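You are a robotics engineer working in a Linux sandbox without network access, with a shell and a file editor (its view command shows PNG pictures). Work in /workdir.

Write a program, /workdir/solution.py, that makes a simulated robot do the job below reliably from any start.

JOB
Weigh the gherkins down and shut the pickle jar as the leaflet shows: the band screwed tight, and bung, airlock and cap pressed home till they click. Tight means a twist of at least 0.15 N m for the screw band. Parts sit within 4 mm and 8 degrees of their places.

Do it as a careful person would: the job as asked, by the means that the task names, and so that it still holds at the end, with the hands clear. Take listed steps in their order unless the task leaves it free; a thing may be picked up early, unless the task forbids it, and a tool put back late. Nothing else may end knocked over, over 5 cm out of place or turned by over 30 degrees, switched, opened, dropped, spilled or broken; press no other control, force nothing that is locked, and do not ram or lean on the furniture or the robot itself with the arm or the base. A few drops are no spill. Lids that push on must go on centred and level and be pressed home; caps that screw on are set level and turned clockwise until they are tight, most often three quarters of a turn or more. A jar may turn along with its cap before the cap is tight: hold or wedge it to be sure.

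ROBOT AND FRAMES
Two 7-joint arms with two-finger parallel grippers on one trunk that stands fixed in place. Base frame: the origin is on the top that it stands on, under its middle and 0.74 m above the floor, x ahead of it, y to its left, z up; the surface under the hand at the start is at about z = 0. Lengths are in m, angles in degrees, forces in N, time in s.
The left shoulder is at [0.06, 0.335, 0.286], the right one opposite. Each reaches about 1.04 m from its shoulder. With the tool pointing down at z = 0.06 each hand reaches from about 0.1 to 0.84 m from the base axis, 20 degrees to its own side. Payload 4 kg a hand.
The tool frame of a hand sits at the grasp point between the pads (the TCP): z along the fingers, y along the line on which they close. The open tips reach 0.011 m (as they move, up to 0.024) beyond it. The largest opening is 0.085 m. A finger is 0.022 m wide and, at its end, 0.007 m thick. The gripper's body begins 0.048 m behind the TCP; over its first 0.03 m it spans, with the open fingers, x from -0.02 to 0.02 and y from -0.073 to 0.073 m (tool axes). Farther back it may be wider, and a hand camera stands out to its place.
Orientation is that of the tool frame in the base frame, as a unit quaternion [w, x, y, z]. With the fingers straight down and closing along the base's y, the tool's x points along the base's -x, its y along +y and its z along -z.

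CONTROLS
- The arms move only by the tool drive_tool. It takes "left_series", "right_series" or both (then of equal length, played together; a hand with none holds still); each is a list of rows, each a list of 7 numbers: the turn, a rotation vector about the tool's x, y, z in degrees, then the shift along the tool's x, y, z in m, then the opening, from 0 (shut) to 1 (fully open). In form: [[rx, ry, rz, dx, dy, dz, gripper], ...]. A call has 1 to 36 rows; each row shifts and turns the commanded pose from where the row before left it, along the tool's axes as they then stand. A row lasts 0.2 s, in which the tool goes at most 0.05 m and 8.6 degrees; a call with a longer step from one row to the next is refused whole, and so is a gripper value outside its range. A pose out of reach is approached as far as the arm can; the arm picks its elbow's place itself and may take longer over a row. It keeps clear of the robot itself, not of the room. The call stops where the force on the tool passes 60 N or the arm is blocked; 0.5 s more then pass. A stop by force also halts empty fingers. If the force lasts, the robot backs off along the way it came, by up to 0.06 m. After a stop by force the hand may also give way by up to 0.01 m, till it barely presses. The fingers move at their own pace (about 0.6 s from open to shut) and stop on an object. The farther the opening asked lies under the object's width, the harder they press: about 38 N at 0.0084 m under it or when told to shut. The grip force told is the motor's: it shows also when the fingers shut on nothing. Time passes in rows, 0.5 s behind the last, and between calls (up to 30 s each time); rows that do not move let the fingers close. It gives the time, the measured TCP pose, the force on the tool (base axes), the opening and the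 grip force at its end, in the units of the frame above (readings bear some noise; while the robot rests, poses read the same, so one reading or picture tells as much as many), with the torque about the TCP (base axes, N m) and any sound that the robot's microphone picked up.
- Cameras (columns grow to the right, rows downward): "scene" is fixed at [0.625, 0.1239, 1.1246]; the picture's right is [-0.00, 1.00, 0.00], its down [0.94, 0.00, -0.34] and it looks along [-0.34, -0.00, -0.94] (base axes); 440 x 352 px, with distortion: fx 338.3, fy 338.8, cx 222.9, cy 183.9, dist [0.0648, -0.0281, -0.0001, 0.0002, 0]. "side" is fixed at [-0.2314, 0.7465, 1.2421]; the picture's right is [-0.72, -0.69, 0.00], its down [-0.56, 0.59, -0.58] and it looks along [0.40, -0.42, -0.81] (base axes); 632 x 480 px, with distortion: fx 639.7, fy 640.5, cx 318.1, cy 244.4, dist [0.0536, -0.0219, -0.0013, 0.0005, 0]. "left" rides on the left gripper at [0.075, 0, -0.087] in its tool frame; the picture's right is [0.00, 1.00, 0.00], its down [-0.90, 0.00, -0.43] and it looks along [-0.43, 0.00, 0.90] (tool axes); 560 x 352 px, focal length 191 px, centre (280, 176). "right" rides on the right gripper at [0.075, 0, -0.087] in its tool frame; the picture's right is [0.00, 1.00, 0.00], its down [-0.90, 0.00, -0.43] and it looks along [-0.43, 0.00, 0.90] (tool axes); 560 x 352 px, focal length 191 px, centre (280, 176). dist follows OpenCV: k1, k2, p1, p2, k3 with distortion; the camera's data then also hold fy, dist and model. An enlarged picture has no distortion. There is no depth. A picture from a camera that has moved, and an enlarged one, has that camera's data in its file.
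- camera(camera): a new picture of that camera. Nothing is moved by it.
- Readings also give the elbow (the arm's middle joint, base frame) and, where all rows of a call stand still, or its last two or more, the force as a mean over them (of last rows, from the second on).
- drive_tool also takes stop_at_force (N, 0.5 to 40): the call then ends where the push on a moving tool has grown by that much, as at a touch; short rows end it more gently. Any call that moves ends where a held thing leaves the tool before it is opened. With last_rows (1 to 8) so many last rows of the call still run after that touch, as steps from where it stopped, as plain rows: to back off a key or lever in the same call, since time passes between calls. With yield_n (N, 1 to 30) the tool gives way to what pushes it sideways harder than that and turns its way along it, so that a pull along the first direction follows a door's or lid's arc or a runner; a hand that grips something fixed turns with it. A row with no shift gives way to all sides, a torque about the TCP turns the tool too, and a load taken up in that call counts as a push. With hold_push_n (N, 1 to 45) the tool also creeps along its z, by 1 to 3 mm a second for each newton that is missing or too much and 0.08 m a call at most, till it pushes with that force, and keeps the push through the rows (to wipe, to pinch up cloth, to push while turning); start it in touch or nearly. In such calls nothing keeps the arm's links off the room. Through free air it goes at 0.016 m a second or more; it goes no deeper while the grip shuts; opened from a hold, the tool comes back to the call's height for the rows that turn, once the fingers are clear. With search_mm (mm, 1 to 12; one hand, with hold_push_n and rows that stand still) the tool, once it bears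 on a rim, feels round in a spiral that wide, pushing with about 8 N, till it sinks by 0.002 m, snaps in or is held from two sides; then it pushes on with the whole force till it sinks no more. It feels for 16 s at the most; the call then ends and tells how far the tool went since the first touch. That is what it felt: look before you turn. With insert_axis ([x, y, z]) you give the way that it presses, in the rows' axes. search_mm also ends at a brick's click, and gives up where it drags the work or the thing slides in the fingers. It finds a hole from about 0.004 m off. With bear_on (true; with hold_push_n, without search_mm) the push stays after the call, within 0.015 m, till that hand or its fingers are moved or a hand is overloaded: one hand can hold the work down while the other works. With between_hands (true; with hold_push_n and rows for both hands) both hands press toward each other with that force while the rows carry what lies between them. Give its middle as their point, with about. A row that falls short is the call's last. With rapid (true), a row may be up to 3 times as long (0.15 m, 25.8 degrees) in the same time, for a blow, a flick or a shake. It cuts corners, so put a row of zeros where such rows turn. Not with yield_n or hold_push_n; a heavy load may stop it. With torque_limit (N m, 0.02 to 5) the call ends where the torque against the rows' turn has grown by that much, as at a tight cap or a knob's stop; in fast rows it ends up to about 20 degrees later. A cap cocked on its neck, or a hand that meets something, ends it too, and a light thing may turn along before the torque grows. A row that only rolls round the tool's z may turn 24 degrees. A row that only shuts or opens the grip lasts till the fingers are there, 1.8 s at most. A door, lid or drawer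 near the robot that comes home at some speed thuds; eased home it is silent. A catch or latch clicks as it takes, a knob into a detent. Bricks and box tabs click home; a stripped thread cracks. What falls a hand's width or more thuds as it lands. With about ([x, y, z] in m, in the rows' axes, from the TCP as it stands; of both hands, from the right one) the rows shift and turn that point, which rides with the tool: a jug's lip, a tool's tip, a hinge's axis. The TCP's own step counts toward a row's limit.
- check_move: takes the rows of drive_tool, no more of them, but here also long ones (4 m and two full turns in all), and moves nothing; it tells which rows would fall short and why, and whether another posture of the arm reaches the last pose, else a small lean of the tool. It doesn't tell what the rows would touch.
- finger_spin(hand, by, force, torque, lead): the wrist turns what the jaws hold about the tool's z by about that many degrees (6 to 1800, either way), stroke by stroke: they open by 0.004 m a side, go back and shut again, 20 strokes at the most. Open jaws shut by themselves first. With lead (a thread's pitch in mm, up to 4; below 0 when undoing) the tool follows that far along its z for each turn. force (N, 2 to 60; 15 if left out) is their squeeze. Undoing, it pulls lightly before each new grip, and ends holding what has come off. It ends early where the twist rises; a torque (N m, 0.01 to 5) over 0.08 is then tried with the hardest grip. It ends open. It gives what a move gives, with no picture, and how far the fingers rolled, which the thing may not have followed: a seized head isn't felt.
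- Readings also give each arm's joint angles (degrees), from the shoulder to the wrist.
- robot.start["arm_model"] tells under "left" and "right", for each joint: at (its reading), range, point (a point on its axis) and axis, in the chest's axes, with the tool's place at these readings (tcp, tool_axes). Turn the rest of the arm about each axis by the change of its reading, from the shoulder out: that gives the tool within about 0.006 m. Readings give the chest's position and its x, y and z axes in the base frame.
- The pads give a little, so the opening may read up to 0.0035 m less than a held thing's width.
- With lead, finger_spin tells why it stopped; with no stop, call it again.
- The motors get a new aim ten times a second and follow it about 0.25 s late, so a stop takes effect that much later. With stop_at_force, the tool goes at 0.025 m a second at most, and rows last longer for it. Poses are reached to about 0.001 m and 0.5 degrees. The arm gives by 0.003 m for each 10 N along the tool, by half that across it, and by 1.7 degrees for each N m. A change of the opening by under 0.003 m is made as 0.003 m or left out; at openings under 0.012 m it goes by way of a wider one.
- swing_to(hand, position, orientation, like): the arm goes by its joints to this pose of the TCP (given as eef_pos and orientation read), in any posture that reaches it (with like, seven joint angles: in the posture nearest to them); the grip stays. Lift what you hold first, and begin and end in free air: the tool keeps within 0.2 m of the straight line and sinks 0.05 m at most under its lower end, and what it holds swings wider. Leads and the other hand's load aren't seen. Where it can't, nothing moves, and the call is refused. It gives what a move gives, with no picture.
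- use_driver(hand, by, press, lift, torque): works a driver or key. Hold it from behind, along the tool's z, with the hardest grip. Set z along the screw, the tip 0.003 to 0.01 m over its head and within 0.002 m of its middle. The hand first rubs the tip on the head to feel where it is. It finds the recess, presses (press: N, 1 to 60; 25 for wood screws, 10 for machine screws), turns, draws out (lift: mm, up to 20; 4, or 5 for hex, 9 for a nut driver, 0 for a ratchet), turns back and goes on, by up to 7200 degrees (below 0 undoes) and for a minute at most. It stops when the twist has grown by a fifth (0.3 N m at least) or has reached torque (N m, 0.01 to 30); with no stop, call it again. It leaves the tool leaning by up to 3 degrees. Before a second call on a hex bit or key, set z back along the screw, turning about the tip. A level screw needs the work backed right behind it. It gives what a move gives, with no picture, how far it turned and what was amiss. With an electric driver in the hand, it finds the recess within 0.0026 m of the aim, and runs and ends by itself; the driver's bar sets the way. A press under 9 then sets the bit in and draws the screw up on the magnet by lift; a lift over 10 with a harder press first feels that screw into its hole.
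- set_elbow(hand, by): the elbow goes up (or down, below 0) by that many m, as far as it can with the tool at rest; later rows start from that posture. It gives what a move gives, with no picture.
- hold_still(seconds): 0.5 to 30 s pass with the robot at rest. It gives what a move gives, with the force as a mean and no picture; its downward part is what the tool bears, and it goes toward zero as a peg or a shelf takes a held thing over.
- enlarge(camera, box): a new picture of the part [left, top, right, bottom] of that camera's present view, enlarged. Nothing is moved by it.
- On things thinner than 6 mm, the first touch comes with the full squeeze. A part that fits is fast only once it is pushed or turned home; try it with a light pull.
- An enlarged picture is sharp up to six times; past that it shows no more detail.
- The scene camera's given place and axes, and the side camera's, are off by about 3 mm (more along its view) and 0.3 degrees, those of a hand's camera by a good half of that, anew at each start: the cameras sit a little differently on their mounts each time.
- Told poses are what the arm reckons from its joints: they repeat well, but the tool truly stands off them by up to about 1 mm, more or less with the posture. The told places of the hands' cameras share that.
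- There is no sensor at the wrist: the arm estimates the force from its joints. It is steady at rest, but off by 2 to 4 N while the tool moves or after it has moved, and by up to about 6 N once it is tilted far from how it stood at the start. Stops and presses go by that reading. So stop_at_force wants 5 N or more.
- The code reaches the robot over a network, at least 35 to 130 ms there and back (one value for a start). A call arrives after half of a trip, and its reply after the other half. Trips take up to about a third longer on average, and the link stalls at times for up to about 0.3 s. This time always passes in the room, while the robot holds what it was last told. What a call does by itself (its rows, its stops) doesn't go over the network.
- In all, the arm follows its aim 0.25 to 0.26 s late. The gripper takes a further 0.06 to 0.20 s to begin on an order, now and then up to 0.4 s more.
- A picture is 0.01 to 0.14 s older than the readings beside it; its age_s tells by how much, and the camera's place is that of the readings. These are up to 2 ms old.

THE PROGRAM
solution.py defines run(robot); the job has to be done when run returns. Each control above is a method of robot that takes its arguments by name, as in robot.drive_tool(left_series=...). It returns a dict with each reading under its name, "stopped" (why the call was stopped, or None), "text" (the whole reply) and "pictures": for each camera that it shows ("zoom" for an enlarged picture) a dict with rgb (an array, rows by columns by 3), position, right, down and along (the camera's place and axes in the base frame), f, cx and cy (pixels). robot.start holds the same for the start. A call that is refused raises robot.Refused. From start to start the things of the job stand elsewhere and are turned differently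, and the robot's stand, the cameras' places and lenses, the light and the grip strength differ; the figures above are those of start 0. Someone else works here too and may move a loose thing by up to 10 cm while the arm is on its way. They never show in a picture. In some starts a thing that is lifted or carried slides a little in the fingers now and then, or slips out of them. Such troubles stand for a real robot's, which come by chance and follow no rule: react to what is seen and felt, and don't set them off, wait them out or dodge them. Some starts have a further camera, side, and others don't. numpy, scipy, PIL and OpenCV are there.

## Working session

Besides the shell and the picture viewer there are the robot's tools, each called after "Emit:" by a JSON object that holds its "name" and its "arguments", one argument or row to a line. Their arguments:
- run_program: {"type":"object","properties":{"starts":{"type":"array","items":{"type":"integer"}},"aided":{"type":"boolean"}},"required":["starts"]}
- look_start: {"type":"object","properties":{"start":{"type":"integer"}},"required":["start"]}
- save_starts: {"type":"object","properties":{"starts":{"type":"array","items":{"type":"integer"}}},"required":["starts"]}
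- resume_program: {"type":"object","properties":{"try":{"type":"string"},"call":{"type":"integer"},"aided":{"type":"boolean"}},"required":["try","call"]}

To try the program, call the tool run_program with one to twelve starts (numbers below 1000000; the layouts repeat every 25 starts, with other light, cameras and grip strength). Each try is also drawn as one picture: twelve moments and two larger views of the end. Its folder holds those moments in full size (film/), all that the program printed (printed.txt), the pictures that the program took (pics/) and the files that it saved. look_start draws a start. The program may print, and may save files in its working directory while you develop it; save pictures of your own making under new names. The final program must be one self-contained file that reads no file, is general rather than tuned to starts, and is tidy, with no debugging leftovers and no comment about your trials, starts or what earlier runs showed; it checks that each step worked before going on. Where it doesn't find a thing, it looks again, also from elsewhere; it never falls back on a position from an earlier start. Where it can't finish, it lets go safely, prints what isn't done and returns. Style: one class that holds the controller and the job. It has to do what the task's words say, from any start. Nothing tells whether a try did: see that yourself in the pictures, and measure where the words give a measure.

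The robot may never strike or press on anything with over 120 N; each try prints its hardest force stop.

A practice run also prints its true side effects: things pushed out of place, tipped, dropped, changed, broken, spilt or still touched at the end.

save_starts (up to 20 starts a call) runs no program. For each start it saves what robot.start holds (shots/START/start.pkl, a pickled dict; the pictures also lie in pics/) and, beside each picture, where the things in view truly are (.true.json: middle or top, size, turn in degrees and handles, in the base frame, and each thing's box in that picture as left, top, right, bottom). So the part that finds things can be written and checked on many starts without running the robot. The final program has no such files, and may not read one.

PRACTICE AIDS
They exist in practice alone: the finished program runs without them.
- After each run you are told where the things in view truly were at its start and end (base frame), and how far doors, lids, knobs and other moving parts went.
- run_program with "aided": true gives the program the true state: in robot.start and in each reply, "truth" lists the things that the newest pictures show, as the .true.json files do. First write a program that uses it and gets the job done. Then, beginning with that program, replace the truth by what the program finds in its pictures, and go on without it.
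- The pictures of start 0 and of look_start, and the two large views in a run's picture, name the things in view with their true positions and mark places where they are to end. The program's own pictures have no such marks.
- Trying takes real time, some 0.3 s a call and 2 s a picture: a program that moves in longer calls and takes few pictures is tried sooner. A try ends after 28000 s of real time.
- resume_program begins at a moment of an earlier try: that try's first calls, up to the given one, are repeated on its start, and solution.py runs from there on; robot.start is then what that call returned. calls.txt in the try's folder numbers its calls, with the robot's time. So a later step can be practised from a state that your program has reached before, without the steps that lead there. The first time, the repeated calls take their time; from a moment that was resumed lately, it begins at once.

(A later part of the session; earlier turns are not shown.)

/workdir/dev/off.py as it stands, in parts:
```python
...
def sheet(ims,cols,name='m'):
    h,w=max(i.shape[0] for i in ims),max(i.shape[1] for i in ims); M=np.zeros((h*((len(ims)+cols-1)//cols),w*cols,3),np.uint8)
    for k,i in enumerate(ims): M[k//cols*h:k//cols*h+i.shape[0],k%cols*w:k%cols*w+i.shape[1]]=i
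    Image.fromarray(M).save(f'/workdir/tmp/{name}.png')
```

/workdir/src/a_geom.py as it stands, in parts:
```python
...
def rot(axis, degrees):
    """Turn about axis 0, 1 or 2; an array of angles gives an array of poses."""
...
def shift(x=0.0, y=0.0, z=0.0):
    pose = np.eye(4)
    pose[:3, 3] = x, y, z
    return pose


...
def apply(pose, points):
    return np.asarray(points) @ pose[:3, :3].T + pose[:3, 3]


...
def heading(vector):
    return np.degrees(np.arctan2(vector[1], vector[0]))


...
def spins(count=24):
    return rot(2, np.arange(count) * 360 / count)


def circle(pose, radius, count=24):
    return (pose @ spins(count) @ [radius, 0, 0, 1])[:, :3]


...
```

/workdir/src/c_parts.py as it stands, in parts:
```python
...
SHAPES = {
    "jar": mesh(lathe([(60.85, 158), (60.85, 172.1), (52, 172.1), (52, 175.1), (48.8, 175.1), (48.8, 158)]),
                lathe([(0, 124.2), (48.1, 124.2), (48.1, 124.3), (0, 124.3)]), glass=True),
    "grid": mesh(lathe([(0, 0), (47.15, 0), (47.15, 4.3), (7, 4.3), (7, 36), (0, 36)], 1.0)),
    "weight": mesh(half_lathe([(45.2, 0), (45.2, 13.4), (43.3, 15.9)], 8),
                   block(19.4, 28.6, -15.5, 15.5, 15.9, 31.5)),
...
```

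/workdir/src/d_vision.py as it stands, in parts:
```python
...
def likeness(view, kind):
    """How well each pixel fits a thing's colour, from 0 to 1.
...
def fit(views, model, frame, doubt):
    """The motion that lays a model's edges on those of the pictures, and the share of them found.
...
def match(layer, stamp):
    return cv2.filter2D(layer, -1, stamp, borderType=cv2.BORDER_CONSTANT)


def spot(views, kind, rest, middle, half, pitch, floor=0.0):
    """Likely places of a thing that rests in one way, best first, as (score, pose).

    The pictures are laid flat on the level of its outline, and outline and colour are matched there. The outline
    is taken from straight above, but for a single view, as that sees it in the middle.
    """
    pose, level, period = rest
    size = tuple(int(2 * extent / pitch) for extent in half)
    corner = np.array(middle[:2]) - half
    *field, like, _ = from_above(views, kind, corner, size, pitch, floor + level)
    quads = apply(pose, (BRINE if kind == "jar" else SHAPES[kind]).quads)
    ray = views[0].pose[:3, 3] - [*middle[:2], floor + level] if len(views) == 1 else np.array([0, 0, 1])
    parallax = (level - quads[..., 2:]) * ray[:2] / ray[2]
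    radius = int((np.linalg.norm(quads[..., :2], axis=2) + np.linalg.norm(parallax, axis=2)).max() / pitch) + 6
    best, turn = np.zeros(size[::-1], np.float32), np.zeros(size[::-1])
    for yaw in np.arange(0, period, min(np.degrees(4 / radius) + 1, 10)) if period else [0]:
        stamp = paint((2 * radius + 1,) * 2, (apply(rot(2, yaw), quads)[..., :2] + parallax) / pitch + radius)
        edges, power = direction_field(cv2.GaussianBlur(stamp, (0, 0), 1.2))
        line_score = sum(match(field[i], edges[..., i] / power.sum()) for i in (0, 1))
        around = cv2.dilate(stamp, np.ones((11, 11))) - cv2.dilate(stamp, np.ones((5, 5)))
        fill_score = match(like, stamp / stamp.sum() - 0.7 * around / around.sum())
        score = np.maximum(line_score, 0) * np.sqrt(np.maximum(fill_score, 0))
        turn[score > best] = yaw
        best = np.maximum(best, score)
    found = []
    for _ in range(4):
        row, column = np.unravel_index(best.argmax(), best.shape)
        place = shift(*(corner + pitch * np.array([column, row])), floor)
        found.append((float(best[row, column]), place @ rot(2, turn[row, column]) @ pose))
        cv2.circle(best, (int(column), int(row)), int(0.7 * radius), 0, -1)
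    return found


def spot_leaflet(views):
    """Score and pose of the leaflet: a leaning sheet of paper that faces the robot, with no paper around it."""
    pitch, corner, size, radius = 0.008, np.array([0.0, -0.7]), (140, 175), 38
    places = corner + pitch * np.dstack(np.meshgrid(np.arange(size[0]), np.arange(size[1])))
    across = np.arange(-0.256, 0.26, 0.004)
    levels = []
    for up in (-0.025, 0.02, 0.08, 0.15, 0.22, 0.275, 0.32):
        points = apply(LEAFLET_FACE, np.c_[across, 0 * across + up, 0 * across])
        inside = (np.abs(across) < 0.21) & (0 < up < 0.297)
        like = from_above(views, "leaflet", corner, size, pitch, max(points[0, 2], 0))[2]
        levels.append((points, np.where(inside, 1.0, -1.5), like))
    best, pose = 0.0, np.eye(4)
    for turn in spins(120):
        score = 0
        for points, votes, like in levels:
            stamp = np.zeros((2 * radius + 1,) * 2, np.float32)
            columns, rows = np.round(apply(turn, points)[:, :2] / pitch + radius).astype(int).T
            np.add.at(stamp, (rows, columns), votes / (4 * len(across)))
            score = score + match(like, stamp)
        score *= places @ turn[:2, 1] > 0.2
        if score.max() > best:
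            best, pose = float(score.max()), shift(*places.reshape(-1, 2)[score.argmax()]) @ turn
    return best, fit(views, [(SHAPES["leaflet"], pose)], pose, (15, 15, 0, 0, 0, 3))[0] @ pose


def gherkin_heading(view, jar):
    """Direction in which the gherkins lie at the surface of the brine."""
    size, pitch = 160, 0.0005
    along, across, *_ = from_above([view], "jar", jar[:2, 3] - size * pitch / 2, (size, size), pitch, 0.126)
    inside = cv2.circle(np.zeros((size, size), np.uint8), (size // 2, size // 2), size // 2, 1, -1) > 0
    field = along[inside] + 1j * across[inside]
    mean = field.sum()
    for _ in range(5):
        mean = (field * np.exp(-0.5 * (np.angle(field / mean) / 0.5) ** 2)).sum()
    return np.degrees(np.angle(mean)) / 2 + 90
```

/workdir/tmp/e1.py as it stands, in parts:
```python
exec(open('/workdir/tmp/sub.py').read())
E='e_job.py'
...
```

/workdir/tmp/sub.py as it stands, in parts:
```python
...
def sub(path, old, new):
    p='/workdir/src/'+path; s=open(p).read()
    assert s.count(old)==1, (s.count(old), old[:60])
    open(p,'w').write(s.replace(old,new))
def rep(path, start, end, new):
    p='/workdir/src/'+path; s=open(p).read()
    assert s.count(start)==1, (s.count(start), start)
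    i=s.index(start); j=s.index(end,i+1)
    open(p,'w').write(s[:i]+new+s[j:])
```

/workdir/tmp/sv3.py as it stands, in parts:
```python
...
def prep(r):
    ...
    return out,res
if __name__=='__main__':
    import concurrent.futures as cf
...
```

```bash
cd /workdir; grep " r[23] " tmp/sv3.out | awk '{print $4,$5}' | sort | tr '\n' ';'; cat > tmp/lf3.py <<'E'
__name__='x'
exec(open('/workdir/tmp/sv3.py').read())
ims=[]
for r in ('043_start32','044_start42'):
    ov,V,T,tint=prep('/workdir/runs/'+r); print(tint,[t for t in T if t['name']=='leaflet'])
    for k in (8,16):
        sc,lf=spot_leaflet([ov,*V[:k]]); print(sc,lf[:2,3],heading(lf[:,0]))
    for v in (ov,V[0],V[2],V[3],V[5],V[7]):
        l=likeness(v,'leaflet'); im=np.hstack([cv2.resize(v.rgb,(280,176)),cv2.resize(np.dstack([l*255]*3).astype(np.uint8),(280,176))]); ims.append(im)
sheet(ims,3)
E
python tmp/lf3.py
```

```text
0.43 e2;0.50 e2;0.50 e3;0.52 e1;0.52 e2;0.52 e3;0.53 e2;0.54 e0;0.54 e1;0.55 e2;0.56 e1;0.57 e16;0.57 e3;0.58 e1;0.58 e3;0.61 e2;0.61 e2;0.61 e3;0.62 e3;0.62 e4;0.63 e1;0.64 e0;0.64 e16;0.64 e17;0.64 e2;0.65 e1;0.65 e16;0.65 e3;0.66 e1;0.67 e2;0.70 e3;{'left': array([-0.08,  0.07, -0.  ]), 'right': array([-0.09,  0.05, -0.  ])} [{'name': 'leaflet', 'centre': [0.705, 0.033, 0.133], 'size': [0.42, 0.193, 0.265], 'yaw': -94.0, 'tilt': 0, 'foot_top_z': [0.0, 0.265]}]
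0.44636425375938416 [1.04 0.49] -89.90955459104151
0.5575758218765259 [0.71 0.03] -93.59992774774881
{'left': array([-0.13,  0.08, -0.  ]), 'right': array([-0.15,  0.08, -0.  ])} [{'name': 'leaflet', 'centre': [0.715, -0.016, 0.133], 'size': [0.42, 0.193, 0.265], 'yaw': -91.0, 'tilt': 0, 'foot_top_z': [0.0, 0.265]}]
0.3887123465538025 [0.94 0.1 ] -89.8374560084887
0.5155931115150452 [ 0.72 -0.02] -90.61949966001457
```

View /workdir/tmp/m.png

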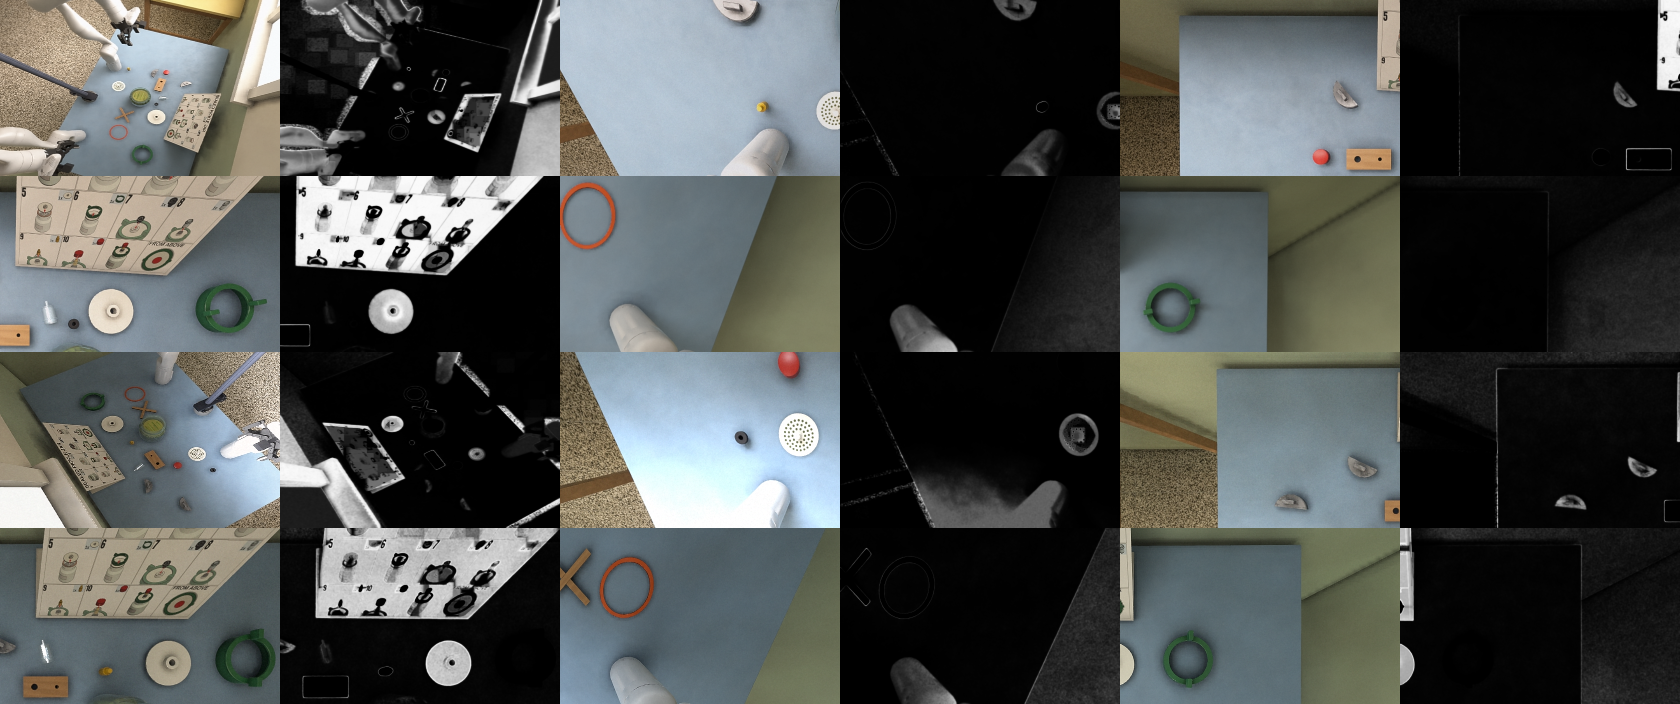

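```bash
cd /workdir; python - <<'E'
exec(open('/workdir/tmp/sub.py').read())
rep('d_vision.py','''    found = []
    for _ in range(4):''','def spot_leaflet(views):','''    return [(score, shift(*(corner + pitch * place), floor) @ rot(2, yaw) @ pose)
            for score, place, yaw in peaks(best, turn, int(0.7 * radius))]


''')
sub('d_vision.py','''def spot(views, kind, rest,''','''def peaks(scores, turns, radius):
    """The four highest scores of a map that lie a radius apart, each with its column and row and its turn."""
    scores = scores.copy()
    for _ in range(4):
        row, column = np.unravel_index(scores.argmax(), scores.shape)
        yield float(scores[row, column]), np.array([column, row]), turns[row, column]
        cv2.circle(scores, (int(column), int(row)), radius, 0, -1)


def spot(views, kind, rest,''')
rep('d_vision.py','''    best, pose = 0.0, np.eye(4)
    for turn in spins(120):''','def gherkin_heading','''    best, turn = np.zeros(size[::-1], np.float32), np.zeros(size[::-1])
    for yaw in range(0, 360, 3):
        score = np.zeros_like(best)
        for points, votes, like in levels:
            stamp = np.zeros((2 * radius + 1,) * 2, np.float32)
            columns, rows = np.round(apply(rot(2, yaw), points)[:, :2] / pitch + radius).astype(int).T
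            np.add.at(stamp, (rows, columns), votes / (4 * len(across)))
            score += match(like, stamp)
        score *= places @ rot(2, yaw)[:2, 1] > 0.2
        turn[score > best] = yaw
        best = np.maximum(best, score)
    found = []
    for score, place, yaw in peaks(best, turn, 8):
        pose = shift(*(corner + pitch * place)) @ rot(2, yaw)
        motion, support = fit(views, [(SHAPES["leaflet"], pose)], pose, (15, 15, 0, 0, 0, 3))
        found.append((np.sqrt(score * support), motion @ pose))
    return max(found, key=itemgetter(0))


''')
sub('d_vision.py','''    """Score and pose of the leaflet: a leaning sheet of paper that faces the robot, with no paper around it."""''','''    """Score and pose of the leaflet: a leaning sheet of paper that faces the robot, with edges all round it."""''')
E
cat > tmp/lf4.py <<'E'
__name__='x'
exec(open('/workdir/tmp/sv3.py').read().replace("if __name__=='__main__':","if 0:"))
src=open('/workdir/src/d_vision.py').read(); i=src.index('def spot_leaflet'); exec(src[i:src.index('def gherkin')].replace('np.sqrt(score * support), motion @ pose)','np.sqrt(score * support), motion @ pose,score,support)').replace('return max(found, key=itemgetter(0))','return sorted(found,key=lambda a:-a[0])'))
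cv2.setNumThreads(1)
for r in sorted(glob.glob('/workdir/runs/04[2349]_*'))[int(sys.argv[1])::2]:
    ov,V,T,tint=prep(r); tl=[t for t in T if t['name']=='leaflet']
    if len(V)<16 or not tl: continue
    s=r[14:]
    for views in ([ov,*V[:16]],V[:16]):
        F=spot_leaflet(views); e=lambda p:np.linalg.norm(p[:2,3]-tl[0]['centre'][:2])*1e3
        s+=' | '+' '.join(f"{a:.2f}({b:.2f},{c:.2f})e{e(p):.0f}" for a,p,b,c in F[:1]+[f for f in F if e(f[1])>40][:1])
    print(s,flush=True)
E
(timeout 570 python tmp/lf4.py 0 > tmp/o0 2>&1 &); timeout 570 python tmp/lf4.py 1 > tmp/o1 2>&1; sleep 15; sort tmp/o0 tmp/o1
```

```text
042_start11 | 0.61(0.65,0.57)e1 0.48(0.49,0.48)e110 | 0.61(0.67,0.55)e1 0.49(0.51,0.47)e110
042_start12 | 0.53(0.57,0.48)e3 0.42(0.45,0.39)e110 | 0.54(0.64,0.46)e3 0.42(0.49,0.36)e110
042_start13 | 0.55(0.64,0.47)e16 0.39(0.35,0.42)e111 | 0.57(0.66,0.49)e16 0.40(0.38,0.43)e111
042_start14 | 0.55(0.54,0.56)e1 0.43(0.41,0.45)e109 | 0.57(0.59,0.55)e1 0.45(0.45,0.45)e111
042_start15 | 0.64(0.70,0.59)e3 0.46(0.50,0.42)e109 | 0.66(0.75,0.57)e3 0.47(0.54,0.41)e110
042_start4 | 0.62(0.62,0.62)e4 0.46(0.44,0.49)e110 | 0.62(0.68,0.56)e3 0.55(0.51,0.60)e111
042_start8 | 0.54(0.54,0.54)e0 0.37(0.37,0.36)e103 | 0.57(0.61,0.53)e1 0.41(0.44,0.38)e111
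042_start9 | 0.52(0.43,0.63)e2 0.38(0.29,0.51)e112 | 0.56(0.51,0.61)e2 0.43(0.36,0.52)e112
043_start26 | 0.59(0.64,0.55)e0 0.41(0.44,0.39)e112 | 0.61(0.70,0.54)e0 0.42(0.51,0.35)e105
043_start27 | 0.55(0.58,0.52)e1 0.41(0.43,0.39)e109 | 0.57(0.62,0.53)e1 0.44(0.48,0.41)e109
043_start28 | 0.56(0.50,0.63)e2 0.39(0.34,0.44)e111 | 0.61(0.61,0.61)e2 0.44(0.50,0.38)e78
043_start29 | 0.64(0.64,0.64)e2 0.47(0.46,0.49)e111 | 0.67(0.66,0.68)e2 0.56(0.47,0.65)e111
043_start31 | 0.61(0.63,0.60)e1 0.44(0.44,0.45)e111 | 0.65(0.67,0.63)e0 0.46(0.46,0.46)e108
043_start32 | 0.54(0.56,0.51)e1 0.39(0.35,0.44)e110 | 0.59(0.67,0.53)e1 0.40(0.36,0.45)e110
043_start36 | 0.58(0.61,0.55)e3 0.45(0.46,0.44)e111 | 0.61(0.66,0.56)e2 0.47(0.50,0.44)e110
043_start37 | 0.50(0.52,0.49)e1 0.40(0.43,0.37)e111 | 0.54(0.55,0.53)e1 0.41(0.46,0.37)e109
043_start38 | 0.49(0.57,0.42)e16 0.37(0.37,0.36)e109 | 0.53(0.62,0.46)e17 0.36(0.41,0.33)e63
043_start40 | 0.57(0.67,0.48)e2 0.45(0.48,0.41)e111 | 0.58(0.71,0.48)e2 0.45(0.52,0.40)e111
044_start25 | 0.61(0.65,0.57)e16 0.42(0.46,0.40)e108 | 0.61(0.67,0.55)e3 0.45(0.50,0.40)e108
044_start33 | 0.53(0.58,0.49)e3 0.38(0.40,0.35)e106 | 0.57(0.66,0.49)e3 0.41(0.43,0.39)e110
044_start34 | 0.55(0.50,0.61)e3 0.39(0.33,0.48)e113 | 0.65(0.64,0.66)e3 0.47(0.43,0.52)e113
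044_start39 | 0.65(0.64,0.65)e17 0.45(0.48,0.43)e108 | 0.65(0.65,0.65)e17 0.46(0.48,0.43)e108
044_start42 | 0.54(0.52,0.56)e2 0.40(0.39,0.42)e110 | 0.61(0.65,0.57)e2 0.45(0.48,0.42)e110
044_start43 | 0.53(0.55,0.51)e2 0.40(0.39,0.42)e111 | 0.58(0.65,0.52)e2 0.45(0.48,0.43)e111
044_start52 | 0.59(0.66,0.54)e1 0.38(0.35,0.42)e112 | 0.60(0.68,0.53)e1 0.39(0.36,0.42)e112
044_start54 | 0.55(0.52,0.59)e3 0.46(0.40,0.53)e110 | 0.64(0.65,0.63)e3 0.52(0.49,0.54)e110
044_start60 | 0.56(0.61,0.51)e2 0.35(0.47,0.27)e83 | 0.57(0.65,0.49)e2 0.35(0.49,0.25)e74
049_start17 | 0.52(0.50,0.54)e1 0.38(0.39,0.38)e111 | 0.55(0.57,0.52)e1 0.40(0.44,0.36)e111
049_start18 | 0.61(0.66,0.55)e2 0.42(0.45,0.39)e111 | 0.60(0.67,0.54)e3 0.41(0.45,0.38)e111
049_start50 | 0.56(0.62,0.50)e4 0.39(0.41,0.37)e110 | 0.58(0.67,0.50)e4 0.42(0.50,0.36)e112
049_start51 | 0.55(0.57,0.53)e1 0.40(0.40,0.40)e109 | 0.59(0.65,0.53)e1 0.42(0.45,0.39)e109
049_start53 | 0.53(0.43,0.65)e2 0.40(0.33,0.48)e109 | 0.58(0.49,0.69)e2 0.43(0.42,0.43)e108
049_start56 | 0.59(0.53,0.65)e1 0.42(0.37,0.47)e109 | 0.62(0.60,0.64)e1 0.44(0.42,0.47)e109
049_start57 | 0.57(0.59,0.55)e3 0.45(0.45,0.45)e108 | 0.60(0.66,0.55)e3 0.47(0.49,0.46)e108
049_start58 | 0.58(0.61,0.55)e2 0.40(0.43,0.38)e112 | 0.61(0.69,0.53)e2 0.41(0.50,0.34)e74
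049_start59 | 0.55(0.50,0.62)e1 0.40(0.35,0.47)e111 | 0.59(0.54,0.64)e1 0.43(0.37,0.49)e112
049_start61 | 0.57(0.63,0.52)e2 0.44(0.46,0.42)e109 | 0.62(0.70,0.54)e2 0.48(0.52,0.45)e109
```

```bash
cd /workdir && wc -l src/*.py && cat dev/build.sh && cat src/a_geom.py && cat src/c_parts.py
```

```text
  198 src/a_geom.py
   83 src/b_mesh.py
  218 src/c_parts.py
  314 src/d_vision.py
  885 src/e_job.py
 1698 total
#!/bin/bash
cd /workdir; cat src/[a-e]_*.py > solution.py; [ "$1" = dev ] && cat dev/wrap.py >> solution.py; python3 -c "
import ast;ast.parse(open('solution.py').read())"; wc -l solution.py
"""Weighs the gherkins down and shuts the pickle jar, as its leaflet shows.

Lengths are in metres unless a name or a note says millimetres, angles are in
degrees, and poses are 4 x 4 matrices in the robot's base frame.
"""
import heapq
from contextlib import suppress
from functools import partial
from itertools import product
from operator import itemgetter
from types import SimpleNamespace

import cv2
import numpy as np
from scipy.spatial import cKDTree
from scipy.spatial.transform import Rotation

MM = 0.001
HANDS = ("left", "right")
OTHER = {"left": "right", "right": "left"}


# ---------------------------------------------------------------- geometry

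def rot(axis, degrees):
    """Turn about axis 0, 1 or 2; an array of angles gives an array of poses."""
    angle = np.radians(np.asarray(degrees, float))
    pose = np.broadcast_to(np.eye(4), angle.shape + (4, 4)).copy()
    i, j = (axis + 1) % 3, (axis + 2) % 3
    pose[..., i, i] = pose[..., j, j] = np.cos(angle)
    pose[..., j, i] = np.sin(angle)
    pose[..., i, j] = -np.sin(angle)
    return pose


def shift(x=0.0, y=0.0, z=0.0):
    pose = np.eye(4)
    pose[:3, 3] = x, y, z
    return pose


def swivel(point, degrees):
    """Turn about the upright through a point."""
    return shift(*point) @ rot(2, degrees) @ shift(*-point)


def screw(step):
    """Pose from a shift and a rotation vector in degrees."""
    pose = shift(*step[:3])
    pose[:3, :3] = cv2.Rodrigues(np.radians(np.asarray(step[3:], float)))[0]
    return pose


def between(a, b):
    """Shift and rotation vector that lead from pose a to pose b, in a's axes."""
    step = np.linalg.inv(a) @ b
    turn = Rotation.from_matrix(step[:3, :3]).as_rotvec(degrees=True)
    return np.r_[step[:3, 3], turn]


def line(a, b, pace=0.04, turn=7.0):
    """Evenly spaced poses on the straight way from a to b, without a."""
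    step = between(a, b)
    count = int(max(np.linalg.norm(step[:3]) / pace, np.linalg.norm(step[3:]) / turn)) + 1
    return [a @ screw(step * (i + 1) / count) for i in range(count)]


def apply(pose, points):
    return np.asarray(points) @ pose[:3, :3].T + pose[:3, 3]


def wrap(degrees, period=360.0):
    return (degrees + period / 2) % period - period / 2


def heading(vector):
    return np.degrees(np.arctan2(vector[1], vector[0]))


def lean(pose):
    """Angle between a pose's z axis and straight up."""
    return np.degrees(np.arccos(np.clip(pose[2, 2], -1, 1)))


def spins(count=24):
    return rot(2, np.arange(count) * 360 / count)


def circle(pose, radius, count=24):
    return (pose @ spins(count) @ [radius, 0, 0, 1])[:, :3]


def apart(a, b):
    """Distance between two poses, seen from above."""
    return float(np.hypot(*(a[:2, 3] - b[:2, 3])))


# ---------------------------------------------------------------- the robot

SHOULDER = {"left": np.array([0.06, 0.335, 0.286]), "right": np.array([0.06, -0.335, 0.286])}
JOINT_SIGNS = {"left": np.array([-1, 1, 1, 1, 1, 1, 1]), "right": np.array([1, 1, -1, 1, -1, 1, -1])}
UPPER_ARM, FOREARM, HAND_LENGTH = 0.4208, 0.3143, 0.3095
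JOINT_LOW = np.array([-150, -60, -90, 20, -140, 12, -168])
JOINT_HIGH = np.array([150, 110, 90, 142, 140, 113, 168])
PARKED = np.array([0.0, -30, 0, 90, 0, 100, 0])
FULL_OPENING = 0.085
GRASP_ROOM = 0.014
TOOL_DOWN = rot(1, 180)
CAMERA_MOUNT = shift(0.075, 0, -0.0877) @ rot(1, -25.5) @ rot(2, 90)
HAND_LENS = np.array([[191.2, 0, 280], [0, 191.2, 176], [0, 0, 1]])
HAND_PICTURE = (560, 352)


def arm_frames(hand, joints):
    """Elbow, wrist and tool poses for joint angles that all count about +z or +y."""
    q = np.moveaxis(np.asarray(joints, float), -1, 0)
    elbow = shift(*SHOULDER[hand]) @ rot(2, q[0]) @ rot(1, q[1]) @ rot(2, q[2]) @ shift(z=UPPER_ARM)
    wrist = elbow @ rot(1, q[3]) @ rot(2, q[4]) @ shift(z=FOREARM)
    return elbow, wrist, wrist @ rot(1, q[5]) @ rot(2, q[6] + 180) @ shift(z=HAND_LENGTH)


def arm_joints(hand, tool):
    """Joint angles that put the tool at these poses with the elbow straight up."""
    tool = np.asarray(tool)
    x, y, z = np.moveaxis(tool[..., :3, 3] - HAND_LENGTH * tool[..., :3, 2] - SHOULDER[hand], -1, 0)
    cosine = (x * x + y * y + z * z - UPPER_ARM ** 2 - FOREARM ** 2) / (2 * UPPER_ARM * FOREARM)
    bend = np.arccos(np.clip(cosine, -1, 1))
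    rise = np.arctan2(np.hypot(x, y), z) - np.arctan2(FOREARM * np.sin(bend), UPPER_ARM + FOREARM * np.cos(bend))
    swing = np.arctan2(y, x)
    rest = rot(1, -np.degrees(rise + bend)) @ rot(2, -np.degrees(swing)) @ tool
    return np.degrees(np.stack([
        swing, rise, 0 * rise, bend, np.arctan2(rest[..., 1, 2], rest[..., 0, 2]),
        np.arccos(np.clip(rest[..., 2, 2], -1, 1)), np.arctan2(-rest[..., 2, 1], rest[..., 2, 0])], -1))


def joint_room(joints):
    """Degrees left to the nearest limit; below zero the pose is out of reach."""
    return np.minimum(joints - JOINT_LOW, JOINT_HIGH - joints).min(-1)


def strain(hand, tool):
    """How awkward these tool poses are for an arm; endless where they are out of reach."""
    joints = arm_joints(hand, tool)
    room = joint_room(joints)
    across = np.maximum(-np.sign(SHOULDER[hand][1]) * tool[..., 1, 3], 0)
    awkward = 0.4 * np.maximum(20 - room, 0) + 0.03 * np.abs(joints[..., 4]) + 0.01 * np.abs(joints[..., 6])
    return np.where(room > 0, awkward + 0.05 * np.maximum(60 - joints[..., 3], 0) + 40 * across, np.inf)


def detours(hand, joints):
    """Postures near a given one that take the hand up, back or aside, out of the way of things."""
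    tool = arm_frames(hand, joints)[2]
    tools = [shift(z=up) @ tool for up in (0.03, 0.07, 0.14, 0.24)] + [tool @ shift(z=-back) for back in (0.06, 0.14)]
    tools += [shift(*place) @ tool for aside, up in ((0.05, 0.05), (0.16, 0.06), (0.1, 0.2))
              for place in circle(shift(z=up), aside, 6)]
    folded = [joints + part * (PARKED - joints) * [0, 1, 1, 1, 1, 1, 0] for part in (0.3, 0.6, 1.0)]
    return [posture for posture in [*arm_joints(hand, np.array(tools)), *folded] if joint_room(posture) > -3]


def tip_reach(opening):
    """How far the finger tips stand out beyond the TCP at this opening."""
    return 0.011 + np.sqrt(0.05715 ** 2 - (opening / 2 - 0.0049) ** 2) - 0.0437


def tip_height(tools, width):
    """How high the finger tips stay while they shut on a thing of this width."""
    half = (width + GRASP_ROOM) / 2 + 0.007
    return (tools[:, 2, 3] + tools[:, 2, 2] * (tip_reach(width) - 0.0043) - 0.0043
            - 0.0066 * np.abs(tools[:, 2, 0]) - half * np.abs(tools[:, 2, 1]))


def hand_balls(opening):
    """Balls (x, y, z, radius) that cover the hand, in the tool frame; the pads come first."""
    tip, half = tip_reach(opening), opening / 2
    balls = [(x, side * (half + 0.0035), tip - back, 0.0055)
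             for side in (-1, 1) for x in (-0.006, 0.006) for back in (0.0055, 0.016, 0.027)]
    for side in (-1, 1):
        balls += [(0, side * (half + 0.006), tip - 0.044, 0.016),
                  (0, side * (half * 0.8 + 0.02), tip - 0.066, 0.022),
                  (0, side * (half * 0.2 + 0.044), -0.07, 0.023),
                  (0.05, side * 0.025, -0.165, 0.034)]
    balls += [(0.075, 0, -0.1, 0.032)]
    balls += [(0, 0, -back, 0.048) for back in (0.1, 0.14, 0.18, 0.22, 0.26, 0.31)]
    return np.array(balls)


PAD_BALLS = 12


def arm_balls(hand, joints, carried):
    """Balls that cover the arm in each posture: those given in the tool frame, then the links."""
    elbow, wrist, tool = arm_frames(hand, np.atleast_2d(joints))
    elbow, wrist = elbow[:, None, :3, 3], wrist[:, None, :3, 3]
    along = np.linspace(0.2, 1, 5)[:, None]
    centres = np.concatenate([carried[:, :3] @ tool[:, :3, :3].transpose(0, 2, 1) + tool[:, None, :3, 3],
                              wrist + along * (elbow - wrist),
                              SHOULDER[hand] + along * (elbow - SHOULDER[hand])], 1)
    return centres, np.r_[carried[:, 3], np.full(10, 0.058)]


# ---------------------------------------------------------------- the things
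# Every part has its origin under its middle, as it stands when it is fitted;
# a weight has it on the axis of the jar.

LEAFLET_FACE = shift(y=-0.096) @ rot(0, 63)
SHAPES = {
    "jar": mesh(lathe([(60.85, 158), (60.85, 172.1), (52, 172.1), (52, 175.1), (48.8, 175.1), (48.8, 158)]),
                lathe([(0, 124.2), (48.1, 124.2), (48.1, 124.3), (0, 124.3)]), glass=True),
    "grid": mesh(lathe([(0, 0), (47.15, 0), (47.15, 4.3), (7, 4.3), (7, 36), (0, 36)], 1.0)),
    "weight": mesh(half_lathe([(45.2, 0), (45.2, 13.4), (43.3, 15.9)], 8),
                   block(19.4, 28.6, -15.5, 15.5, 15.9, 31.5)),
    "seal": mesh(lathe([(56, 0), (60.85, 0), (60.85, 3.5), (52.7, 3.5), (52.7, 0), (56, 0)], 0.3)),
    "lid": mesh(lathe([(8.2, 5), (8.2, 0), (47, 0), (47, 9.2), (60.55, 9.2), (60.55, 13.3), (16.8, 13.3), (16.8, 25),
                       (8.2, 25), (8.2, 5)], 0.25)),
    "band": mesh(lathe([(63, 10), (63, 0), (65.75, 0), (65.75, 26), (51.8, 26), (51.8, 23), (63, 23), (63, 10)], 0.8),
                 block(50, 73.4, -5.8, 5.8, 26, 46, 1.1), block(-73.4, -50, -5.8, 5.8, 26, 46, 1.1)),
    "bung": mesh(lathe([(4.8, 10), (4.8, 0), (6.7, 0), (8, 4), (8, 13), (13.95, 13), (13.95, 21.6), (6.1, 21.6),
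                        (4.8, 20.9), (4.8, 10)])),
    "cup": mesh(lathe([(0, 0), (3.9, 0), (3.9, 17), (16.8, 17), (16.8, 51), (20.4, 51), (20.4, 53), (16.8, 53),
                       (16.8, 61.6), (14.8, 61.6), (14.8, 20), (0, 20)])),
    "float": mesh(lathe([(0, 0), (10.45, 0), (10.45, 29), (5.95, 29), (5.95, 43.9), (0, 43.9)], 0.85)),
    "cap": mesh(lathe([(0, 20), (17.8, 20), (17.8, 0), (20.7, 0), (20.7, 22.4), (0, 22.4)], 0.55)),
    "cross": mesh(block(-70, 70, -7, 7, 0, 12), block(-7, 7, -70, 70, 0, 12)),
    "rack": mesh(block(-60, 60, -28, 28, 0, 20)),
    "leaflet": mesh(apply(LEAFLET_FACE, block(-210, 210, 0, 297, -1, 0))),
}
PAD = [(-10.9, -26.3), (10.9, -26.3), (10.9, 6.6), (9.6, 9.6), (6.6, 10.9), (-6.6, 10.9), (-9.6, 9.6), (-10.9, 6.6)]
OPEN_PADS = mesh(*(apply(rot(2, side) @ rot(0, 90), prism(PAD, *layer))
                   for side in (0, 180) for layer in ((42.54, 44.07), (44.07, 49.18))))
BRINE = mesh(lathe([(0, 124), (48, 124), (48, 125), (0, 125)]))
LEAFLET_BODY = mesh(apply(LEAFLET_FACE, block(-218, 218, -8, 305, -1, 6)), block(-218, 218, 30, 105, 0, 260),
                    block(-218, 218, -96, 105, 0, 1))
JAR_BODY = mesh(lathe([(70, 0), (70, 140), (61, 158), (61, 172), (52, 175), (49, 175), (49, 125), (0, 125)]))
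BODIES = {**SHAPES, "jar": JAR_BODY, "leaflet": LEAFLET_BODY}
MASKS = {**BODIES, "leaflet": mesh(apply(LEAFLET_FACE, block(-218, 218, 30, 305, -1, 6)))}
CLOUDS = {kind: cloud(shape, 0.013 if kind == "leaflet" else 0.007) for kind, shape in BODIES.items()}
MIDDLES = {kind: (shape.corners.min(0) + shape.corners.max(0)) / 2 for kind, shape in BODIES.items()}
RADII = {kind: np.linalg.norm(shape.corners - MIDDLES[kind], axis=1).max() for kind, shape in BODIES.items()}

# Log of red over green and of blue over green, both less the table's, and of brightness over the picture's; then the
# spread of the first two and that of the last.
COLOURS = {
    "jar": (0.1, -0.63, -0.05, 0.22, 0.6), "grid": (0.11, -0.12, 0.35, 0.09, 0.3),
    "weight": (0.13, -0.09, -0.25, 0.06, 0.5), "seal": (0.85, -0.63, 0.3, 0.25, 0.7),
    "lid": (0.16, -0.18, 0.35, 0.09, 0.3), "band": (-0.39, -0.48, -0.4, 0.2, 0.8),
    "bung": (0.14, -0.08, -1.0, 0.12, 0.4), "float": (0.32, -1.05, 0.1, 0.3, 0.7),
    "cap": (1.04, -0.18, 0.2, 0.26, 0.7), "cross": (0.41, -0.49, 0.1, 0.15, 0.6),
    "rack": (0.38, -0.46, 0.1, 0.15, 0.6), "leaflet": (0.17, -0.18, 0.25, 0.08, 0.4),
}


def tipped(kind, angle):
    """Pose of a part that lies on the table, tipped over by an angle, with its middle over the origin."""
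    pose = rot(1, angle) @ shift(*-MIDDLES[kind])
    return shift(z=-apply(pose, SHAPES[kind].corners)[:, 2].min()) @ pose


def lying(pose):
    return 20 < lean(pose) < 160


# The ways in which a thing comes to rest, the usual one first: its pose, the height of its outline and the
# period of its turn.
UPRIGHT = np.eye(4)
RESTS = {
    "jar": [(UPRIGHT, 0.1245, 0)], "grid": [(UPRIGHT, 0.003, 0)], "weight": [(shift(x=-0.024), 0.011, 360)],
    "seal": [(UPRIGHT, 0.003, 0)], "lid": [(UPRIGHT, 0.012, 0)], "band": [(UPRIGHT, 0.024, 180)],
    "bung": [(UPRIGHT, 0.019, 0), (tipped("bung", 61), 0.013, 360), (tipped("bung", 90), 0.014, 360),
             (tipped("bung", 180), 0.007, 0)],
    "cup": [(tipped("cup", 84.2), 0.018, 360)],
    "float": [(UPRIGHT, 0.022, 0), (tipped("float", 90), 0.0105, 360)],
    "cap": [(UPRIGHT, 0.018, 0), (tipped("cap", 90), 0.02, 360), (tipped("cap", 180), 0.018, 0)],
    "cross": [(UPRIGHT, 0.01, 90)], "rack": [(UPRIGHT, 0.018, 180)],
}

# The leaflet's steps. For each kind of part: what it is centred on, the heights of its foot where it first
# meets the jar, where it can be let go at the latest and where it is home, and the most that the tool may lean.
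STEPS = ("grid", "weight 1", "weight 2", "seal", "lid", "band", "bung", "cup", "float", "cap")
SEATS = {kind: SimpleNamespace(on=on, entry=entry * MM, landed=landed * MM, home=home * MM, lean=most)
         for kind, (on, entry, landed, home, most) in {
             "grid": ("jar", 175, 129, 126, 20), "weight": ("grid", 175, 136, 130, 15),
             "seal": ("jar", 175, 177.5, 172, 20), "lid": ("jar", 176, 171, 168, 30),
             "band": ("lid", 181, 168.5, 165, 30), "bung": ("lid", 193, 186, 180, 80),
             "cup": ("bung", 202.5, 194, 186, 85), "float": ("bung", 248, 223, 213, 80),
             "cap": ("bung", 248, 244, 239.5, 80)}.items()}

# How much wider than a part the fingers open to leave it on the jar, where that differs from the usual.
RELEASE_ROOM = {"weight": 0.004, "seal": 0.005, "float": 0.005, "cup": 0.02}

# Push fits: the height of the face to press on, the opening that sets the finger tips on it, and the height
# and the width at which the part can be turned.
PUSH_FITS = {"bung": (0.022, 0.0, 0.015, 0.028), "cup": (0.062, 0.026, 0.0545, 0.034), "cap": (0.023, 0.0, 0.01, 0.042)}

# The pushes that are tried on a push fit, in newtons, until it clicks.
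PUSHES = (15, 24, 36)

# Parts that are felt into their places if they come down on the rim.
FELT_IN = ("lid", "bung", "cup", "cap")

# The band's thread: its lead, the height under which the band is down, and the rise in twist that means tight.
BAND_LEAD, BAND_DOWN, TIGHT_TWIST = 0.006, 0.161, 0.45


def kind_of(name):
    return name.split()[0]


def middles_apart(kind, a, b):
    return apart(a @ shift(*MIDDLES[kind]), b @ shift(*MIDDLES[kind]))


def pinch(place, width, tilt):
    """Tool pose that has the lowest corners of the pads at a place, closes along its y and leans by tilt."""
    corner = 0.0066 * np.clip(tilt / 30, -1, 1)
    rise = 0.0043 + (0.0066 - abs(corner)) * abs(np.sin(np.radians(tilt)))
    return place @ shift(z=rise) @ rot(1, tilt) @ TOOL_DOWN @ shift(x=corner, z=0.0043 - tip_reach(width))


def cup_grasps():
    """Grasps across the lying cup; those that lean from its stem, or take the stem, serve only to lay it elsewhere."""
    ways = [(tilt, roll, 0.009) for tilt in range(40, 135, 5) for roll in (0, -10, 10)]
    for tilt, roll, depth in ways + [(tilt, roll, 0.004) for tilt in range(60, 121, 15) for roll in (-23, 23)]:
        under_flange = 0.051 - (0.011 + depth * np.cos(np.radians(tilt))) / np.sin(np.radians(tilt))
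        place = rot(2, roll) @ shift(z=under_flange if tilt < 90 else 0.034)
        tool = place @ rot(1, -tilt) @ TOOL_DOWN @ shift(z=depth - tip_reach(0.034))
        for turn in (0, 180):
            yield tool @ rot(2, turn), 0.034, 0.15 * abs(tilt - 55) + 0.3 * abs(roll) + turn / 18, tilt < 90
    for tilt, roll, turn in product((90, 105, 120, 135), (0, -15, 15, -25, 25, -35, 35), (0, 180)):
        tool = rot(2, roll) @ shift(z=0.0035) @ rot(1, -tilt) @ TOOL_DOWN @ shift(z=0.003 - tip_reach(0.008))
        yield tool @ rot(2, turn), 0.008, 30 + 0.3 * abs(roll), False


def pinch_grasps(kind):
    """Pinches at any lean; those of endless cost serve only to lay the part elsewhere."""
    places = {
        "grid": [(spin @ shift(z=0.016), 0.014, 0) for spin in spins()],
        "weight": [(shift(0.018, 0, 0.0175) @ spin, 0.032, 0) for spin in spins(2)]
        + [(shift(0.024, 0, 0.0175) @ rot(2, turn), 0.010, np.inf) for turn in (90, 270)],
        "seal": [(spin @ shift(0.057, 0, height) @ rot(2, turn), 0.009, cost) for spin in spins()
                 for turn in (90, 270) for height, cost in ((-0.0003, 0), (0.0009, 5))],
        "lid": [(spin @ shift(z=0.0155), 0.034, 0) for spin in spins()],
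        "band": [(spin @ shift(0.062, 0, 0.029) @ rot(2, turn), width, cost) for spin in spins(2)
                 for turn, width, cost in ((0, 0.012, 0), (180, 0.012, 0), (90, 0.024, 3), (270, 0.024, 3))]
        + [(spin @ shift(0.059, 0, 0.012) @ rot(2, turn), 0.014, np.inf)
           for spin in spins() if abs(spin[1, 0]) > 0.4 for turn in (90, 270)],
        "bung": [(spin @ shift(z=0.0135), 0.028, 0) for spin in spins()],
        "float": [(spin @ shift(aside, 0, 0.033), 0.012, 4000 * abs(aside)) for spin in spins()
                  for aside in (0, -0.0025, 0.0025)],
        "cap": [(spin @ shift(z=0.008), 0.042, 0) for spin in spins()],
    }
    steepest = max(SEATS[kind].lean, 55)
    for place, width, cost in places[kind]:
        for tilt in range(-steepest, steepest + 1, 5):
            tool = pinch(place, width, tilt)
            against_rim = kind == "weight" and tool[0, 2] < -0.01
            fits = cost < np.inf and abs(tilt) <= SEATS[kind].lean and not against_rim
            yield tool, width, min(cost, 5) + 0.3 * abs(tilt), fits
    if len(RESTS[kind]) > 1:
        height, width = {"bung": (0.02, 0.028), "float": (0.022, 0.021), "cap": (0.018, 0.042)}[kind]
        for spin in spins():
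            for tilt in (45, 50, 55, 70, 90):
                for side in (-1, 1):
                    yield pinch(spin @ shift(z=height) @ rot(0, 180), width, side * tilt), width, 30, False


def fingers_pass(kind, tool, width):
    """Whether the open fingers come to a grasp without meeting the part itself."""
    x, y, z = apply(np.linalg.inv(tool), CLOUDS[kind]).T
    beside, behind = np.abs(y) - (width + GRASP_ROOM) / 2, tip_reach(width + GRASP_ROOM) - z
    return not np.any((np.abs(x) < 0.013) & (behind > 0.004) & (-0.002 < beside) & (beside < 0.016))


def list_grasps(kind):
    """The ways to hold a part: tool poses in its frame, widths, costs, and whether it can be fitted so."""
    grasps = [grasp for grasp in (cup_grasps() if kind == "cup" else pinch_grasps(kind))
              if fingers_pass(kind, *grasp[:2])]
    return SimpleNamespace(**dict(zip(("tool", "width", "cost", "fits"), map(np.array, zip(*grasps)))))


GRASPS = {kind: list_grasps(kind) for kind in SEATS}


def tube(radius, length):
    return mesh(lathe([(0, 0), *((radius, z) for z in np.linspace(0, length, 8)), (0, length)])[:, ::4])


def hand_model(tool, opening):
    """The fingers and the palm, a little too large."""
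    tip, half = tip_reach(opening) / MM, opening / MM / 2
    skins = [block(-24, 24, -62, 62, -90, -46)]
    for side in (rot(2, 0), rot(2, 180)):
        skins += [apply(side, skin) for skin in (
            block(-12, 12, half - 0.3, half + 8.5, tip - 39, tip + 1),
            block(-15, 15, half + 4, half + 15, tip - 50, tip - 6),
            block(-21, 21, half * 0.6 + 3, half + 30, -50, tip - 38))]
    return [(mesh(*skins), tool)]


def arm_model(hand, joints):
    """The foot and the links of an arm."""
    elbow, wrist, _ = arm_frames(hand, joints)
    return [(tube(53, 340), shift(*SHOULDER[hand][:2])), (tube(60, 440), elbow @ rot(0, 180)),
            (tube(56, 340), wrist @ rot(0, 180))]


POST = [(tube(56, 110), np.eye(4)), (tube(32, 900), shift(x=0.01) @ rot(1, -14))]

# Places of the hand cameras for a look over the table: x, y to the hand's own side, z, and the forward lean.
SURVEYS = ([(0.24, 0.2, 0.46, 0), (0.44, 0.24, 0.5, 25)], [(0.3, 0.38, 0.46, 3), (0.52, 0.06, 0.5, 30)],
           [(0.3, 0.04, 0.5, -5), (0.46, 0.34, 0.52, 15)])
SEARCH_ORDER = ("jar", "band", "seal", "cap", "rack", "cross", "lid", "grid", "bung", "float", "weight 1", "weight 2",
                "cup")
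LEAST_SCORE = {**dict.fromkeys(SHAPES, 0.33), "cross": 0.18, "float": 0.15, "cup": 0.2}
STRICTNESS = (1, 0.8, 0.5)
LEAST_SUPPORT = 0.45
STAND_OFF = 0.075
```

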